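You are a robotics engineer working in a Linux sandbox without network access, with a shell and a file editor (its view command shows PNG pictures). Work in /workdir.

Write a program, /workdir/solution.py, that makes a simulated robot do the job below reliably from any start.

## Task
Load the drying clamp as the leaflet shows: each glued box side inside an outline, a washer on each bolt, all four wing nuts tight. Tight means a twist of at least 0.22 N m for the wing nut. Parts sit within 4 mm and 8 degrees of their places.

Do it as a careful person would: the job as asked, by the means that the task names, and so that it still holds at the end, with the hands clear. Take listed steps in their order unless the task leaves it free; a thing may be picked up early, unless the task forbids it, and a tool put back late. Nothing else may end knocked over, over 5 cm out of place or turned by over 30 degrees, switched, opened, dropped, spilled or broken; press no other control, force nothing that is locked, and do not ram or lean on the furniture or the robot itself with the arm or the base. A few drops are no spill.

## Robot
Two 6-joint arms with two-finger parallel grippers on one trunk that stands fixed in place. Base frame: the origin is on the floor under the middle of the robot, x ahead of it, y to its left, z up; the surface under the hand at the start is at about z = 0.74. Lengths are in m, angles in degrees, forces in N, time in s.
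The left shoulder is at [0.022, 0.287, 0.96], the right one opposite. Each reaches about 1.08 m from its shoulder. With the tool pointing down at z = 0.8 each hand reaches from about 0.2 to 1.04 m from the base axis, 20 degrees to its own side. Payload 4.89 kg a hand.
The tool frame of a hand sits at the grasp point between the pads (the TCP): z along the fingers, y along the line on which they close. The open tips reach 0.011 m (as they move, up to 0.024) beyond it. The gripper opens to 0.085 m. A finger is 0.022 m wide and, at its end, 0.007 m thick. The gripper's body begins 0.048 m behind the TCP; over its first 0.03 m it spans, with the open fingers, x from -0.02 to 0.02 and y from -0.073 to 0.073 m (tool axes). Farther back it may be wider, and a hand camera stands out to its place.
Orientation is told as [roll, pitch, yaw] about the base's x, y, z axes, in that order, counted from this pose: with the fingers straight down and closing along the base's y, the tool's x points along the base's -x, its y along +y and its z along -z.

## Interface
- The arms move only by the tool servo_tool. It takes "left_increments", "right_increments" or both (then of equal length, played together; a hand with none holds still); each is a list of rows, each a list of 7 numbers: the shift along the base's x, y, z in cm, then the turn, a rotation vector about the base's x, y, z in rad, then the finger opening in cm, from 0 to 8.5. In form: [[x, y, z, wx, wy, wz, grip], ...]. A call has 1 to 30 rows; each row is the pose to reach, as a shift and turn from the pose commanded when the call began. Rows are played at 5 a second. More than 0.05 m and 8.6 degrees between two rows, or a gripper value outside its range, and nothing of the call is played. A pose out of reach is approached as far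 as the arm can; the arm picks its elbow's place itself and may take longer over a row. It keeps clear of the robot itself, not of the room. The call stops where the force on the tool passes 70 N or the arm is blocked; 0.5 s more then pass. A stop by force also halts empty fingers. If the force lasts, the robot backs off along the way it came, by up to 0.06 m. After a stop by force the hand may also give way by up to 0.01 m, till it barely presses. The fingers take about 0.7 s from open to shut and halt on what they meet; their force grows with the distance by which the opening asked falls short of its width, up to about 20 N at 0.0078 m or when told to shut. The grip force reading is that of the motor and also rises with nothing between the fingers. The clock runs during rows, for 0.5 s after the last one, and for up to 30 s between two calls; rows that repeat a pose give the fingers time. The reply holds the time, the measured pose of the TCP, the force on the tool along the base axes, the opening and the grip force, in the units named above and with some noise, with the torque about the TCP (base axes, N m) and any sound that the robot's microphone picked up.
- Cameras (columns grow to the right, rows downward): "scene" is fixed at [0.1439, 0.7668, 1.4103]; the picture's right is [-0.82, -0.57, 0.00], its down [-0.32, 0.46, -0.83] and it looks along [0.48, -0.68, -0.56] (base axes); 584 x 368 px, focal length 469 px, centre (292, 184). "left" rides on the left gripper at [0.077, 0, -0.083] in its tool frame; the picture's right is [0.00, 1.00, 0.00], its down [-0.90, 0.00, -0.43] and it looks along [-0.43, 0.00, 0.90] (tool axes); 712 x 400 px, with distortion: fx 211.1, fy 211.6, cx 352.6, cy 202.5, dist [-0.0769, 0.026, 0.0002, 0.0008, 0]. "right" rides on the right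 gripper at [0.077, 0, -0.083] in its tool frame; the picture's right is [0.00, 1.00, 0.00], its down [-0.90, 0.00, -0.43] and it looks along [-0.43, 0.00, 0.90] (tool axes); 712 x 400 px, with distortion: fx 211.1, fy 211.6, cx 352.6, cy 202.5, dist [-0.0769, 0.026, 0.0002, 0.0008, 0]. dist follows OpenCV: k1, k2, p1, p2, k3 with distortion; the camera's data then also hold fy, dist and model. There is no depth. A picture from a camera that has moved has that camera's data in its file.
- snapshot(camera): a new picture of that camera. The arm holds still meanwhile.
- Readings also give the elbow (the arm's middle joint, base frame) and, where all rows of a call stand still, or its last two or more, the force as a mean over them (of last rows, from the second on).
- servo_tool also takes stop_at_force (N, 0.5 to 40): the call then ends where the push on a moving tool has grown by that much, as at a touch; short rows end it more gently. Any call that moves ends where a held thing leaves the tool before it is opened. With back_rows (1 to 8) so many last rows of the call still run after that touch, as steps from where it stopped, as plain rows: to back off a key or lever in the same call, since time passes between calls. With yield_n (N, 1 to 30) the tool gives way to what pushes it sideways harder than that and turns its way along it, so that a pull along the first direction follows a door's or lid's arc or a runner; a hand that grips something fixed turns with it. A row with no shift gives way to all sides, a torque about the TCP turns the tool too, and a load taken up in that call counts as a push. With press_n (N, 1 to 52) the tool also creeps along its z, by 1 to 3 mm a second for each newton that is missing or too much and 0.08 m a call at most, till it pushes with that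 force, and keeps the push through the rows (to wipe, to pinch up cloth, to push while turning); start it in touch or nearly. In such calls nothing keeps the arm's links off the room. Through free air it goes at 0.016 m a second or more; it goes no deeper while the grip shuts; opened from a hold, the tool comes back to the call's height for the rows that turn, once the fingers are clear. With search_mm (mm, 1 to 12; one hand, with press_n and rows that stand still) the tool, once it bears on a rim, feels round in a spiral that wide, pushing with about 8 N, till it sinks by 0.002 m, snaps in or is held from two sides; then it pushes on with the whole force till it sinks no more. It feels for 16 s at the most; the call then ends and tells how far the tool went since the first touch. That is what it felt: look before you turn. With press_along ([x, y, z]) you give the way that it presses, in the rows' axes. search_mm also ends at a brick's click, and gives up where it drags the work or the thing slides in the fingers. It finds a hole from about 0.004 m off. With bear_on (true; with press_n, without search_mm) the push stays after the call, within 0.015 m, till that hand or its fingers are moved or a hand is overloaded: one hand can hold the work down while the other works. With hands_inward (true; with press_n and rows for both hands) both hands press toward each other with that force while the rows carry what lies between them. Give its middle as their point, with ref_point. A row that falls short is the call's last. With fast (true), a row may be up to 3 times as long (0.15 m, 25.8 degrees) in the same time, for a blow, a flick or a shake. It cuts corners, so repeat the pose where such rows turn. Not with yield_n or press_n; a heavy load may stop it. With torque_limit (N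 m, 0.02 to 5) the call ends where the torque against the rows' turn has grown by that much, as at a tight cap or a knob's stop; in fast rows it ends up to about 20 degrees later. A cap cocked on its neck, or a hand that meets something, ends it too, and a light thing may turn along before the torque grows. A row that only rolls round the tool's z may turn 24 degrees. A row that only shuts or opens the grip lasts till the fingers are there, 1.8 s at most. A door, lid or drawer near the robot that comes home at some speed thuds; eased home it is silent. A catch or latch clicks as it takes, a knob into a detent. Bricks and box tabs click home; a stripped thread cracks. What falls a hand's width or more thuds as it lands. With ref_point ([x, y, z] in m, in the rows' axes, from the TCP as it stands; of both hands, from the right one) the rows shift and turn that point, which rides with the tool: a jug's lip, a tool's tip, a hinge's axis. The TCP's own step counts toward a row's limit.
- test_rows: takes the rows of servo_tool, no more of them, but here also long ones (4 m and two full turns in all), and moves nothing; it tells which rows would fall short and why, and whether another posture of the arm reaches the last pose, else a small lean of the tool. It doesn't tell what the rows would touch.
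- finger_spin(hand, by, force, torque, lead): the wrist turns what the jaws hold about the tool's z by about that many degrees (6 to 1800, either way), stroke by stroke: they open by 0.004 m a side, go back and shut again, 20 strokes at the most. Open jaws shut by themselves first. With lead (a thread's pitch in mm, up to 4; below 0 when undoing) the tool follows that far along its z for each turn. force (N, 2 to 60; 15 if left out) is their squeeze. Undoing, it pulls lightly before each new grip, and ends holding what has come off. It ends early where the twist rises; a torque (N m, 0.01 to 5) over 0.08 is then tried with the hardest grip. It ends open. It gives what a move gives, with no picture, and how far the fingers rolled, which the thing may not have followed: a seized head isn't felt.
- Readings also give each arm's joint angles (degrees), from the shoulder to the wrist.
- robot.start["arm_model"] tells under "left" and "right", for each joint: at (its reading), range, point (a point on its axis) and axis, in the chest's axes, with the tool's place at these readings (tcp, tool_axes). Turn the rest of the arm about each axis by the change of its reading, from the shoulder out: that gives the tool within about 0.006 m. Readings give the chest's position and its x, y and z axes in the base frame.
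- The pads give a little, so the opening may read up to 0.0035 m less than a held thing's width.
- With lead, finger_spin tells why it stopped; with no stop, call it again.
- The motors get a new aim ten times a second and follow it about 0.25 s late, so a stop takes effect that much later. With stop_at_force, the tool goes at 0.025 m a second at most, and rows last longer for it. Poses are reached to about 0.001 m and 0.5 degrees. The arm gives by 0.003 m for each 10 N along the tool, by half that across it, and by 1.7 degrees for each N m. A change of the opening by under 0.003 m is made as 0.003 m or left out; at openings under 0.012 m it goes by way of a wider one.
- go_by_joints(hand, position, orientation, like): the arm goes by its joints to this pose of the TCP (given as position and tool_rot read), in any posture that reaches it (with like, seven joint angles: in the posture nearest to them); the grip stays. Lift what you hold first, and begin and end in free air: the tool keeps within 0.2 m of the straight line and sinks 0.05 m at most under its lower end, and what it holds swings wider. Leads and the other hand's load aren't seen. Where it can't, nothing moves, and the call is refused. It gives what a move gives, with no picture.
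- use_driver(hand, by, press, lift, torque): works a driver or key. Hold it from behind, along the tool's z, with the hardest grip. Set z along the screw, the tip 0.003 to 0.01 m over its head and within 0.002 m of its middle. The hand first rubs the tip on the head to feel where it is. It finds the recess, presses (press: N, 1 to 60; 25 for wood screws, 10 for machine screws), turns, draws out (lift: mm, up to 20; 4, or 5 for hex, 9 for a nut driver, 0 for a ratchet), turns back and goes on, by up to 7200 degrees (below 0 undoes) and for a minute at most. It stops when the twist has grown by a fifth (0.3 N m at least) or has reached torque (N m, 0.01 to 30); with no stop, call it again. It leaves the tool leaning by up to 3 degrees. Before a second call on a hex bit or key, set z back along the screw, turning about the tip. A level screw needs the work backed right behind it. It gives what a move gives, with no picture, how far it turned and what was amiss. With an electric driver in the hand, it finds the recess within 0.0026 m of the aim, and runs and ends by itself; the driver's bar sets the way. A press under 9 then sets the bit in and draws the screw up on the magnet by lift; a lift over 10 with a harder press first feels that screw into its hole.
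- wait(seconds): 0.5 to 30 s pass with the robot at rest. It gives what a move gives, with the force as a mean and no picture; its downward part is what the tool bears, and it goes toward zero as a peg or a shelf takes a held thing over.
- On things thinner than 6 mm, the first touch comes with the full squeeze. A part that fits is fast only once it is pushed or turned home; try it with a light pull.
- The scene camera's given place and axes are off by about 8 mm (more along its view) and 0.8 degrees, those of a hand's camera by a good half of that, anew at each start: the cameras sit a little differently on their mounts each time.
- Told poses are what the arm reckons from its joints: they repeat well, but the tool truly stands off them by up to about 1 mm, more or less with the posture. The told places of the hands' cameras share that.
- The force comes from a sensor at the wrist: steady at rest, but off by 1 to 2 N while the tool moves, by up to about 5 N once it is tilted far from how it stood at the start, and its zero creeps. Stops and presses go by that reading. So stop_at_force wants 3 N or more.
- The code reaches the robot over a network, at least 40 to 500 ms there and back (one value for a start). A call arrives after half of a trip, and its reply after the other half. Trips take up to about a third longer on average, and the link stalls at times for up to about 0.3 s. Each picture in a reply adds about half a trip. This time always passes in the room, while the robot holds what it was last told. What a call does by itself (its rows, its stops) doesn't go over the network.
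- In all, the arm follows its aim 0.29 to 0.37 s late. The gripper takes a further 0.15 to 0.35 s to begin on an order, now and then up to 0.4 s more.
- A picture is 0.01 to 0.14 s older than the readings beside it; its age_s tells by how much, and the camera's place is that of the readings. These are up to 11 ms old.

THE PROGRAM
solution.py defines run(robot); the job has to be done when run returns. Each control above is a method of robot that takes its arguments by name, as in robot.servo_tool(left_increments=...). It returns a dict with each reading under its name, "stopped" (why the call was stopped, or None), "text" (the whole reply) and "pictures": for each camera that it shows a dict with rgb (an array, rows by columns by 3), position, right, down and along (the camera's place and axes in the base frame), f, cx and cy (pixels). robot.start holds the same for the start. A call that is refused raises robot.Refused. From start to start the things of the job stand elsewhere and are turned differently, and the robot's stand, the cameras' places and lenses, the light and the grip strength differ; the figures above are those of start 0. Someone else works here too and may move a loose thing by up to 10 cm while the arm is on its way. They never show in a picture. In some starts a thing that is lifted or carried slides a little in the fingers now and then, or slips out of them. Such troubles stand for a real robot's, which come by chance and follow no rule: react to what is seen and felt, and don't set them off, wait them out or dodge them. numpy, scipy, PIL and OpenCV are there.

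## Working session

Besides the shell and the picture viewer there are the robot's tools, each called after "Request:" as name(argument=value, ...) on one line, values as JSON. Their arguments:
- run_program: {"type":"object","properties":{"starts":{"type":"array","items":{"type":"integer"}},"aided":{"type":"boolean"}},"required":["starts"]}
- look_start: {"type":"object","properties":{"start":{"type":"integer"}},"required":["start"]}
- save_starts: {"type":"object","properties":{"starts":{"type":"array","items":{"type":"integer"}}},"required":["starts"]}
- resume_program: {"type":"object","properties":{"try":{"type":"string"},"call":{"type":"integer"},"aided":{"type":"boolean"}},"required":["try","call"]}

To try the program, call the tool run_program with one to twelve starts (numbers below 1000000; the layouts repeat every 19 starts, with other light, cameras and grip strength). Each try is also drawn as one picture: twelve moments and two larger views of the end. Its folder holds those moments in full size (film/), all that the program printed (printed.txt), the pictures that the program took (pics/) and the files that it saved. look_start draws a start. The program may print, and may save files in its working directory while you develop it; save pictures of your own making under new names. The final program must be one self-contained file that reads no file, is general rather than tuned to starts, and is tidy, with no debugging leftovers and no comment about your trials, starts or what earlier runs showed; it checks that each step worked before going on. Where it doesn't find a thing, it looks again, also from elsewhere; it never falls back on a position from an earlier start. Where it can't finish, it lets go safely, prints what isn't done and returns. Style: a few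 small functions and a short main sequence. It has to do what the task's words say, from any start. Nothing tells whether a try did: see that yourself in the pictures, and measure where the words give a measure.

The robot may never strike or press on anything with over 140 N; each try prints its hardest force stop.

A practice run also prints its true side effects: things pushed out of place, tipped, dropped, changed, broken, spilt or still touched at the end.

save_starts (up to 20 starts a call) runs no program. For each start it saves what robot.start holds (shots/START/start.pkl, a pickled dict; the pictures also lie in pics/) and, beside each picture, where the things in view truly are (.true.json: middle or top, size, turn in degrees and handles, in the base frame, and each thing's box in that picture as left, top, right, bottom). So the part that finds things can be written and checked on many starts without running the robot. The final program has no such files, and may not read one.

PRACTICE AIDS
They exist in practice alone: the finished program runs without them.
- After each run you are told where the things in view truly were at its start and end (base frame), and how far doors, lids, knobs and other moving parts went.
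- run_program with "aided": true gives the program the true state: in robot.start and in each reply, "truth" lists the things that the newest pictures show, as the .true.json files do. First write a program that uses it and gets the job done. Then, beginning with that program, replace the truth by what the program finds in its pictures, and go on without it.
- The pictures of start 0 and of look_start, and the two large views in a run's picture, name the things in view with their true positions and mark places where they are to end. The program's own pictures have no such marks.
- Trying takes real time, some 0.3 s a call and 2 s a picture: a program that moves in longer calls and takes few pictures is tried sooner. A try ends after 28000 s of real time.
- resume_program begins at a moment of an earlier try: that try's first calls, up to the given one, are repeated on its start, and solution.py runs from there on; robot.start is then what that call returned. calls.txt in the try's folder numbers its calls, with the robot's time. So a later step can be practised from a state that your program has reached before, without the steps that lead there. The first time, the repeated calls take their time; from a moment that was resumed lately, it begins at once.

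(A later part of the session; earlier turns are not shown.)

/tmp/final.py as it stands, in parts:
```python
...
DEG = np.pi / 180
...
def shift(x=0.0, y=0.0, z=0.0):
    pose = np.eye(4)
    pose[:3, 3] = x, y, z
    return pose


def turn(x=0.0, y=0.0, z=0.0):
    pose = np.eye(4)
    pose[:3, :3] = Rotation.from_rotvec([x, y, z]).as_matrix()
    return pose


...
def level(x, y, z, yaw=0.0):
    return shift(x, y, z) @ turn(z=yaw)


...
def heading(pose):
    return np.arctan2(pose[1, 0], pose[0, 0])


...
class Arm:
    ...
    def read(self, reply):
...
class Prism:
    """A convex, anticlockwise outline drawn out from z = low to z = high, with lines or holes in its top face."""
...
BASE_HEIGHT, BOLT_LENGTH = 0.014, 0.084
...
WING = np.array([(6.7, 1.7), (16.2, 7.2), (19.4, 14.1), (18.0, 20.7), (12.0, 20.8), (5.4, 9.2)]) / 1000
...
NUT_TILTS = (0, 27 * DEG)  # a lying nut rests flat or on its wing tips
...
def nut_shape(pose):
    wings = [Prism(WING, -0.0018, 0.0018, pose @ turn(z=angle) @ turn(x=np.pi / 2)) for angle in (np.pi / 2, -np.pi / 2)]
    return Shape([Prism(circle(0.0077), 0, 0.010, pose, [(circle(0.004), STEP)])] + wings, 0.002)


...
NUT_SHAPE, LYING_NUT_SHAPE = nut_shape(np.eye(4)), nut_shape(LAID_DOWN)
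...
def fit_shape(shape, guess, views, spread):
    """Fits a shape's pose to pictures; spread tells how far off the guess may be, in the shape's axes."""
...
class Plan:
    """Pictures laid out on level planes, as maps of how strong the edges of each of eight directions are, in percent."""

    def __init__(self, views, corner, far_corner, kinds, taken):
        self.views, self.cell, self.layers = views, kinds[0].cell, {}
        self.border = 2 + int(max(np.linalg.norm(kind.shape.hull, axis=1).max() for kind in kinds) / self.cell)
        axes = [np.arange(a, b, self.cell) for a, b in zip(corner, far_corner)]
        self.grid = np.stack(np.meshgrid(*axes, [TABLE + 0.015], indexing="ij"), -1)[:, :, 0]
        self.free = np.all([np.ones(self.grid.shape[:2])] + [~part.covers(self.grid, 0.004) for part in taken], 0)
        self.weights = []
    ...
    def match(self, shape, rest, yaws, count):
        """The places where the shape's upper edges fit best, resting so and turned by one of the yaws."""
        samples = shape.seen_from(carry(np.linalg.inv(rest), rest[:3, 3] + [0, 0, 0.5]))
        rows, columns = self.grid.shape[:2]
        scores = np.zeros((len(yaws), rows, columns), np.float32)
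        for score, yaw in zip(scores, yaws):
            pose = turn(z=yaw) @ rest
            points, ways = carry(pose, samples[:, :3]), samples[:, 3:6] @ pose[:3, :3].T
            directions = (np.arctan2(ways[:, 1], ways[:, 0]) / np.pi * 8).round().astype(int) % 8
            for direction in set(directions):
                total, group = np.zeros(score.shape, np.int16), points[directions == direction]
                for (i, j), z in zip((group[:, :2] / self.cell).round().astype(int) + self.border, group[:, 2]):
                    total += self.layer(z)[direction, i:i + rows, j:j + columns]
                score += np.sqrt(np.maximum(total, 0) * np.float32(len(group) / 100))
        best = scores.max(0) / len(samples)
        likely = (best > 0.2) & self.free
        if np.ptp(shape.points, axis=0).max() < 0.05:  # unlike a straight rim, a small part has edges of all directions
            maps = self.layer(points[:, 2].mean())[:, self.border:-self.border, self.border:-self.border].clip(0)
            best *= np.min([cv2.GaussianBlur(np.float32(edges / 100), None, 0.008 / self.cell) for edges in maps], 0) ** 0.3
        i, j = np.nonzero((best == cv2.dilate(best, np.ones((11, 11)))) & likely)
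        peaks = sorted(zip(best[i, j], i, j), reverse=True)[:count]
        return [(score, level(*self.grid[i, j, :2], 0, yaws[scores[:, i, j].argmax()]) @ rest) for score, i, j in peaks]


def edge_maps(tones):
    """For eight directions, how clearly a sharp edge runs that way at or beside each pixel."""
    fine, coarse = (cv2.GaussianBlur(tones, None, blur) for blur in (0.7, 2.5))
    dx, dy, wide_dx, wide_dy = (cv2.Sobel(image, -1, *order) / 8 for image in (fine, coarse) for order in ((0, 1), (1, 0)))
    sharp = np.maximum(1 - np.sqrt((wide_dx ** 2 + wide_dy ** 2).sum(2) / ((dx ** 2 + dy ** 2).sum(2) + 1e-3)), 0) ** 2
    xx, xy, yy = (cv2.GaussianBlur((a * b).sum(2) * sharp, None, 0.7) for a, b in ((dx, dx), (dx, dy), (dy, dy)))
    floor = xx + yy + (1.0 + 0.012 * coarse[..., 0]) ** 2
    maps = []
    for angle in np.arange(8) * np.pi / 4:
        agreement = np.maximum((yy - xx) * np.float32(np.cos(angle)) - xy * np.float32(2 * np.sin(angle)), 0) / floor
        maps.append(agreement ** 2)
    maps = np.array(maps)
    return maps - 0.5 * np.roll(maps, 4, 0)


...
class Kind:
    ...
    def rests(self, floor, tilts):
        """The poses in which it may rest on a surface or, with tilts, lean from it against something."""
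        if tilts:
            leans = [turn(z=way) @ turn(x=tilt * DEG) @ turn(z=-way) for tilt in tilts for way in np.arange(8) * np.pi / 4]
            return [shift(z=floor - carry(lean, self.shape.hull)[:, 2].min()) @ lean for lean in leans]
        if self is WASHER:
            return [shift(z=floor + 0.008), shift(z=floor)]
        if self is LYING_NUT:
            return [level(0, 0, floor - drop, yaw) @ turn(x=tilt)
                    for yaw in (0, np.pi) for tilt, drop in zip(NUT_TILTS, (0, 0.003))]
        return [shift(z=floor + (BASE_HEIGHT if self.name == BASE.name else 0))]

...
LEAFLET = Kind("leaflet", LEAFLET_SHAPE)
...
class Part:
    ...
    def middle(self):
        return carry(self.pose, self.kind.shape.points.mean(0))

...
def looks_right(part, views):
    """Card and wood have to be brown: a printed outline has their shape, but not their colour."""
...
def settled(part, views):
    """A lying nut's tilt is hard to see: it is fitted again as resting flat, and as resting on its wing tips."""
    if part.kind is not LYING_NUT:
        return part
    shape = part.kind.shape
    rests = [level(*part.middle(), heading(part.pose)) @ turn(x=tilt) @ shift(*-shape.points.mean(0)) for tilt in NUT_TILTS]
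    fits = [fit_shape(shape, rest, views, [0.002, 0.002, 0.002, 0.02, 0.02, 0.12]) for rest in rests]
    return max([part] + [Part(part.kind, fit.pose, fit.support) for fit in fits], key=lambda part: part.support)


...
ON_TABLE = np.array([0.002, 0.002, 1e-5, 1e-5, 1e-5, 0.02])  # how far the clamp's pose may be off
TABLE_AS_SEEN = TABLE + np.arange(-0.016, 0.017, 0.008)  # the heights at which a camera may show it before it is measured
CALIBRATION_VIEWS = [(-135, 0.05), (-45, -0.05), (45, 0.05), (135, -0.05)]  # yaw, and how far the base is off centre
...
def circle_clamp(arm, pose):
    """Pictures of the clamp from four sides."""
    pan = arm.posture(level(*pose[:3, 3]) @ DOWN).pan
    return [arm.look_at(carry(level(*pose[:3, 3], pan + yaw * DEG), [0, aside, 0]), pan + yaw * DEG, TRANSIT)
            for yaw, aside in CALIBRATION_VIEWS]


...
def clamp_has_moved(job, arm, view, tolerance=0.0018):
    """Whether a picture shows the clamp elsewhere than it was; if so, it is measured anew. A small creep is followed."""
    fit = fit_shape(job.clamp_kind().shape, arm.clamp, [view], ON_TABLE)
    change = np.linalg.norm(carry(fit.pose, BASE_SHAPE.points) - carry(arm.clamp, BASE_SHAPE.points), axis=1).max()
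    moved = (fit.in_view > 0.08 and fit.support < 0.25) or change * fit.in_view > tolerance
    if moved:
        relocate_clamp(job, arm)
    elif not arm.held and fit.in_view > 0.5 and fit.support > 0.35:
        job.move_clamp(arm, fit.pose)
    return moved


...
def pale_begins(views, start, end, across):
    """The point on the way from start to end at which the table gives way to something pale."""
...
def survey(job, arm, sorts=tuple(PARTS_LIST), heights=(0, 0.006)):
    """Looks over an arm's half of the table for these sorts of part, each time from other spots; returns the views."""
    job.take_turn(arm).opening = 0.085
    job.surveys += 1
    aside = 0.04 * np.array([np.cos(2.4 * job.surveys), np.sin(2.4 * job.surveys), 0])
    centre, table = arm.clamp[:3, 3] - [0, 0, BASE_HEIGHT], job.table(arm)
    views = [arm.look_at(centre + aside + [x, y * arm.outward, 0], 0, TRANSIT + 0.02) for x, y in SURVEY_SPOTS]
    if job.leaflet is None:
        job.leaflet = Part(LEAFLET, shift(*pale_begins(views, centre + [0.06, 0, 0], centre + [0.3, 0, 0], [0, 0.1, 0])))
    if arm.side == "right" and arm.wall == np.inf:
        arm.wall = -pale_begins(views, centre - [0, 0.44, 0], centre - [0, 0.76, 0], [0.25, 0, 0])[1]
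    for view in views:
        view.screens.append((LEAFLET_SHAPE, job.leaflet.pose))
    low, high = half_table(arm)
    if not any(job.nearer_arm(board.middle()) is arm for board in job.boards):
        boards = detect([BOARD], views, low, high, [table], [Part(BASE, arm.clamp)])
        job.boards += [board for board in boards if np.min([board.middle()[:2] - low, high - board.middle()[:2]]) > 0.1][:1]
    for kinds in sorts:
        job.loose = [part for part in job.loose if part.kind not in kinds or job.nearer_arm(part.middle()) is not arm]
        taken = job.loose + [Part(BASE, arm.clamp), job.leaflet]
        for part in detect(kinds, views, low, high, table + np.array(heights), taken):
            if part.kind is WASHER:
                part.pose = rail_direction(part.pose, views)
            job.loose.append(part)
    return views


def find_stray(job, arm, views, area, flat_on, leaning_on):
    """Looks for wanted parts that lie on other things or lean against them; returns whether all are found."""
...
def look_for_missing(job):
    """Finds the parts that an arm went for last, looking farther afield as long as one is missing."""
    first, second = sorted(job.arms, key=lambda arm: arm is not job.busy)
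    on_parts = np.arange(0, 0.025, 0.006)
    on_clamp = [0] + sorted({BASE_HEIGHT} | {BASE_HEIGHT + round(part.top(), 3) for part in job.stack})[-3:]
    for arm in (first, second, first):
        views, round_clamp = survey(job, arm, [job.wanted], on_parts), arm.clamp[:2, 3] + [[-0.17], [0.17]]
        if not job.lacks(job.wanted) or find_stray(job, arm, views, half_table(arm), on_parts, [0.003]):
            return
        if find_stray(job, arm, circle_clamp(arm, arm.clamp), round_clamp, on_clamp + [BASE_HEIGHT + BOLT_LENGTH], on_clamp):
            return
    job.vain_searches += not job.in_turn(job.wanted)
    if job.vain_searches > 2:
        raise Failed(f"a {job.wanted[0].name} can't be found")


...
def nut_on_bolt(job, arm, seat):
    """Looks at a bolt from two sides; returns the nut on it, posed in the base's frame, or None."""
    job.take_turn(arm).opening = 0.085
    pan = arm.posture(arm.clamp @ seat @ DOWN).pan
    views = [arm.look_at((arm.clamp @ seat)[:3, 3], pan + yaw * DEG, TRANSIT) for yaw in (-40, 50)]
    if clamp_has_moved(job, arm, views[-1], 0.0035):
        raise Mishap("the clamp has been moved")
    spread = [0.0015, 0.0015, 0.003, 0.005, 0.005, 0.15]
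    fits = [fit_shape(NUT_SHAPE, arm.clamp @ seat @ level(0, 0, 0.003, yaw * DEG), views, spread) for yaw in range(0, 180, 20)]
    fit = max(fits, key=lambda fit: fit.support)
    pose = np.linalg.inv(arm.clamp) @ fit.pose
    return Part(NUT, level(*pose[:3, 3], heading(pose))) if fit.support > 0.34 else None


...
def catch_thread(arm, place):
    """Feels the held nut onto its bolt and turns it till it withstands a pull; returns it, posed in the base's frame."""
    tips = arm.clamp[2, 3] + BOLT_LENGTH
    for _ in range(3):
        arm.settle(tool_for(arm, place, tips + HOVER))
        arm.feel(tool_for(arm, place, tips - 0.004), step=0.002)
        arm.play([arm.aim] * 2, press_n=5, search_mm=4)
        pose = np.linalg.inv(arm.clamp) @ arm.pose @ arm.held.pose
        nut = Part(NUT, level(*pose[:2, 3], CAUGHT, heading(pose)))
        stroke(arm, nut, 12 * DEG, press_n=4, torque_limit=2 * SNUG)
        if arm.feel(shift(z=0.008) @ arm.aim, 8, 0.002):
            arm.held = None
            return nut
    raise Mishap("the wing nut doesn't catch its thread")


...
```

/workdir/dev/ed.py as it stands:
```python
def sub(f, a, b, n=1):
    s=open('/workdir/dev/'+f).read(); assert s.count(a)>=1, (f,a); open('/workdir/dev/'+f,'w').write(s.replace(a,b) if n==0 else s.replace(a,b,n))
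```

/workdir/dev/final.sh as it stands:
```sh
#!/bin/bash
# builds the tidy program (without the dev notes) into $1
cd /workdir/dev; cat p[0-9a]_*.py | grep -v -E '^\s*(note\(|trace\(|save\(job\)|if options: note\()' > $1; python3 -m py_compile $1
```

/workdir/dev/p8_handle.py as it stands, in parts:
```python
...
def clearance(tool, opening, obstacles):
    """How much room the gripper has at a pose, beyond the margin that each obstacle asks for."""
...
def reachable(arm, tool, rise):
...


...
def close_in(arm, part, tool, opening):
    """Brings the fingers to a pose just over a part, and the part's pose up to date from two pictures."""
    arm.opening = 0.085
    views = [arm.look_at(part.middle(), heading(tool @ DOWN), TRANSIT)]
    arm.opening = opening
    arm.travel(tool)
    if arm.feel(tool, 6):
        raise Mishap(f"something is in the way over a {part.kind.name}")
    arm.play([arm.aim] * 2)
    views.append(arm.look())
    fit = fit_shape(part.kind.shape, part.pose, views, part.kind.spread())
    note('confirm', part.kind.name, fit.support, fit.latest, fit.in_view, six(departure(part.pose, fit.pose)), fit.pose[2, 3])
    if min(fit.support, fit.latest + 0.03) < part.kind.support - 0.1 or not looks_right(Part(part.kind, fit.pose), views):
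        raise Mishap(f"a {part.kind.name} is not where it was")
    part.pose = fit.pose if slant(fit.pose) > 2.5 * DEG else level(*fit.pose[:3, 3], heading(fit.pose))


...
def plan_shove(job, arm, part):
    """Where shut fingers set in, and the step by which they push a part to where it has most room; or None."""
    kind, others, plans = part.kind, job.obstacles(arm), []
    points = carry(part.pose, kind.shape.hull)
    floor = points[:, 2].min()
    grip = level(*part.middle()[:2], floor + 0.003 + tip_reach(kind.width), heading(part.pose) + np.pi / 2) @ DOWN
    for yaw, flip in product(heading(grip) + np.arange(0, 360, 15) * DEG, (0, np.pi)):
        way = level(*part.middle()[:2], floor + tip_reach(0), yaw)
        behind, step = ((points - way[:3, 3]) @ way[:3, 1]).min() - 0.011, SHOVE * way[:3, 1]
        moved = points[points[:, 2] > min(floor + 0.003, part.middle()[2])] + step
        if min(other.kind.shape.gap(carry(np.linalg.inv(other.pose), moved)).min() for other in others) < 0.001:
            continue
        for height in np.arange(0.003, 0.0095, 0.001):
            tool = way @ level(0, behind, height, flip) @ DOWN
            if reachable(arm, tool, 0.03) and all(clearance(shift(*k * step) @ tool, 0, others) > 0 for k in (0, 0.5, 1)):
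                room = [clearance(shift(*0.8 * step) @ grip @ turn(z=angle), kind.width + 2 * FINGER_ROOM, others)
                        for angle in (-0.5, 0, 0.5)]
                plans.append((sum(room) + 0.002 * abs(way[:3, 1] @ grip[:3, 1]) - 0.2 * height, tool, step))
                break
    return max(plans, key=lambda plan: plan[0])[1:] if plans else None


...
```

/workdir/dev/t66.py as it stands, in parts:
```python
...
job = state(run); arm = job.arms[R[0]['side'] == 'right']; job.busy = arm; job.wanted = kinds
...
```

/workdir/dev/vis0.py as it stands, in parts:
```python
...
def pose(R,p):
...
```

```bash
cd /workdir/dev; cat > /tmp/e6.py <<'E'
from ed import sub
sub('p3_shapes.py', "    wings = [Prism(WING, -0.0018, 0.0018, pose @ turn(z=angle) @ turn(x=np.pi / 2)) for angle in (np.pi / 2, -np.pi / 2)]", "    wings = [Prism(WING, -0.0018, 0.0018, pose @ turn(z=yaw) @ turn(x=np.pi / 2)) for yaw in (np.pi / 2, -np.pi / 2)]")
sub('p6_find.py', "as maps of how strong the edges of each of eight directions are, in percent.", "as maps of the edges' strength (in percent) for eight directions.")
sub('p6_find.py', "            best *= np.min([cv2.GaussianBlur(np.float32(edges / 100), None, 0.008 / self.cell) for edges in maps], 0) ** 0.3\n",
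 "            nearby = [cv2.GaussianBlur(np.float32(edges / 100), None, 0.008 / self.cell) for edges in maps]\n            best *= np.min(nearby, 0) ** 0.3\n")
sub('p6_find.py', "    dx, dy, wide_dx, wide_dy = (cv2.Sobel(image, -1, *order) / 8 for image in (fine, coarse) for order in ((0, 1), (1, 0)))",
 "    dx, dy, wide_dx, wide_dy = (cv2.Sobel(image, -1, k, 1 - k) / 8 for image in (fine, coarse) for k in (0, 1))")
sub('p6_find.py', "            leans = [turn(z=way) @ turn(x=tilt * DEG) @ turn(z=-way) for tilt in tilts for way in np.arange(8) * np.pi / 4]",
 "            leans = [turn(z=way) @ turn(x=tilt * DEG) @ turn(z=-way)\n                     for tilt in tilts for way in np.arange(8) * np.pi / 4]")
sub('p6_find.py', '''    shape = part.kind.shape
    rests = [level(*part.middle(), heading(part.pose)) @ turn(x=tilt) @ shift(*-shape.points.mean(0)) for tilt in NUT_TILTS]''',
'''    shape, middle = part.kind.shape, level(*part.middle(), heading(part.pose))
    rests = [middle @ turn(x=tilt) @ shift(*-shape.points.mean(0)) for tilt in NUT_TILTS]''')
sub('p7_scene.py', "# the heights at which a camera may show it before it is measured", "# where a camera may show it before it is measured")
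sub('p7_scene.py', "Whether a picture shows the clamp elsewhere than it was; if so, it is measured anew. A small creep is followed.", "Whether a picture shows the clamp elsewhere than it was; if so, it is measured anew. A creep is followed.")
sub('p7_scene.py', "        job.leaflet = Part(LEAFLET, shift(*pale_begins(views, centre + [0.06, 0, 0], centre + [0.3, 0, 0], [0, 0.1, 0])))",
 "        foot = pale_begins(views, centre + [0.06, 0, 0], centre + [0.3, 0, 0], [0, 0.1, 0])\n        job.leaflet = Part(LEAFLET, shift(*foot))")
sub('p7_scene.py', "        job.boards += [board for board in boards if np.min([board.middle()[:2] - low, high - board.middle()[:2]]) > 0.1][:1]",
 "        job.boards += [board for board in boards if np.min([board.pose[:2, 3] - low, high - board.pose[:2, 3]]) > 0.1][:1]")
s = open('p7_scene.py').read()
s = s.replace("        job.boards += [board for board in boards if np.min([board.pose[:2, 3] - low, high - board.pose[:2, 3]]) > 0.1][:1]",
 "        inside = [board for board in boards if np.min([board.pose[:2, 3] - low, high - board.pose[:2, 3]]) > 0.1]\n        job.boards += inside[:1]")
open('p7_scene.py', 'w').write(s)
sub('p7_scene.py', '''        views, round_clamp = survey(job, arm, [job.wanted], on_parts), arm.clamp[:2, 3] + [[-0.17], [0.17]]
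''', '''        views = survey(job, arm, [job.wanted], on_parts)
''')
sub('p7_scene.py', '''        if find_stray(job, arm, circle_clamp(arm, arm.clamp), round_clamp, on_clamp + [BASE_HEIGHT + BOLT_LENGTH], on_clamp):
''', '''        views, area = circle_clamp(arm, arm.clamp), arm.clamp[:2, 3] + [[-0.17], [0.17]]
        if find_stray(job, arm, views, area, on_clamp + [BASE_HEIGHT + BOLT_LENGTH], on_clamp):
''')
sub('p8_handle.py', "    if min(fit.support, fit.latest + 0.03) < part.kind.support - 0.1 or not looks_right(Part(part.kind, fit.pose), views):",
 "    support = min(fit.support, fit.latest + 0.03)\n    if support < part.kind.support - 0.1 or not looks_right(Part(part.kind, fit.pose), views):")
sub('p8_handle.py', "            if reachable(arm, tool, 0.03) and all(clearance(shift(*k * step) @ tool, 0, others) > 0 for k in (0, 0.5, 1)):",
 "            path = [shift(*share * step) @ tool for share in (0, 0.5, 1)]\n            if reachable(arm, tool, 0.03) and all(clearance(pose, 0, others) > 0 for pose in path):")
sub('p9_nuts.py', "    fits = [fit_shape(NUT_SHAPE, arm.clamp @ seat @ level(0, 0, 0.003, yaw * DEG), views, spread) for yaw in range(0, 180, 20)]",
 "    fits = [fit_shape(NUT_SHAPE, arm.clamp @ seat @ level(0, 0, 0.003, yaw * DEG), views, spread)\n            for yaw in range(0, 180, 20)]")
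sub('p9_nuts.py', "Feels the held nut onto its bolt and turns it till it withstands a pull; returns it, posed in the base's frame.", "Feels the held nut onto its bolt and turns it till it withstands a pull; returns it, in the base's frame.")
E
PYTHONPATH=. python3 /tmp/e6.py; ./final.sh /tmp/final.py; awk 'length > 120 {print FNR": "$0}' /tmp/final.py | cut -c1-150; python3 lint.py /tmp/final.py | grep -v "unused local"; ./build.sh rec.py eP.py; timeout 300 python3 mock.py 2>&1 | tail -4 | cut -c1-200; python3 t66.py 023_start25 74 nut | head -3
```

```text
undefined self in top 673
unused globals ['BRIGHT_LINE', 'DARK_LINE', 'run']
long lines []
  File "/workdir/dev/mock.py", line 34, in <module>
    rest(job); profile(job)
    ^^^^
NameError: name 'rest' is not defined
   [0.6809 0.1194 0.7455] 0.645
   [0.633  0.0644 0.7455] 0.606
   [0.5707 0.1242 0.7459] 0.599
```

```bash
cd /workdir/dev; sed -i 's/rest(job); profile(job)/[attempt(job, tighten, b, make_snug) for b in CROSSWISE]; tighten_all(job); _print(job.twists); profile(job)/' mock.py; timeout 300 python3 mock.py 2>&1 | tail -3 | cut -c1-200; rm -rf ../dev_bak6; cp -r /workdir/dev /workdir/dev_bak6; tail -5 ../solution.py
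```

```text
19 dict_keys([])
{0: np.float64(0.4), 2: np.float64(0.4), 1: np.float64(0.4), 3: np.float64(0.4)}
_load_clamp = load_clamp
def load_clamp(job):
    _load_clamp(job)
    note('all done; profile follows')
    profile(job)
```

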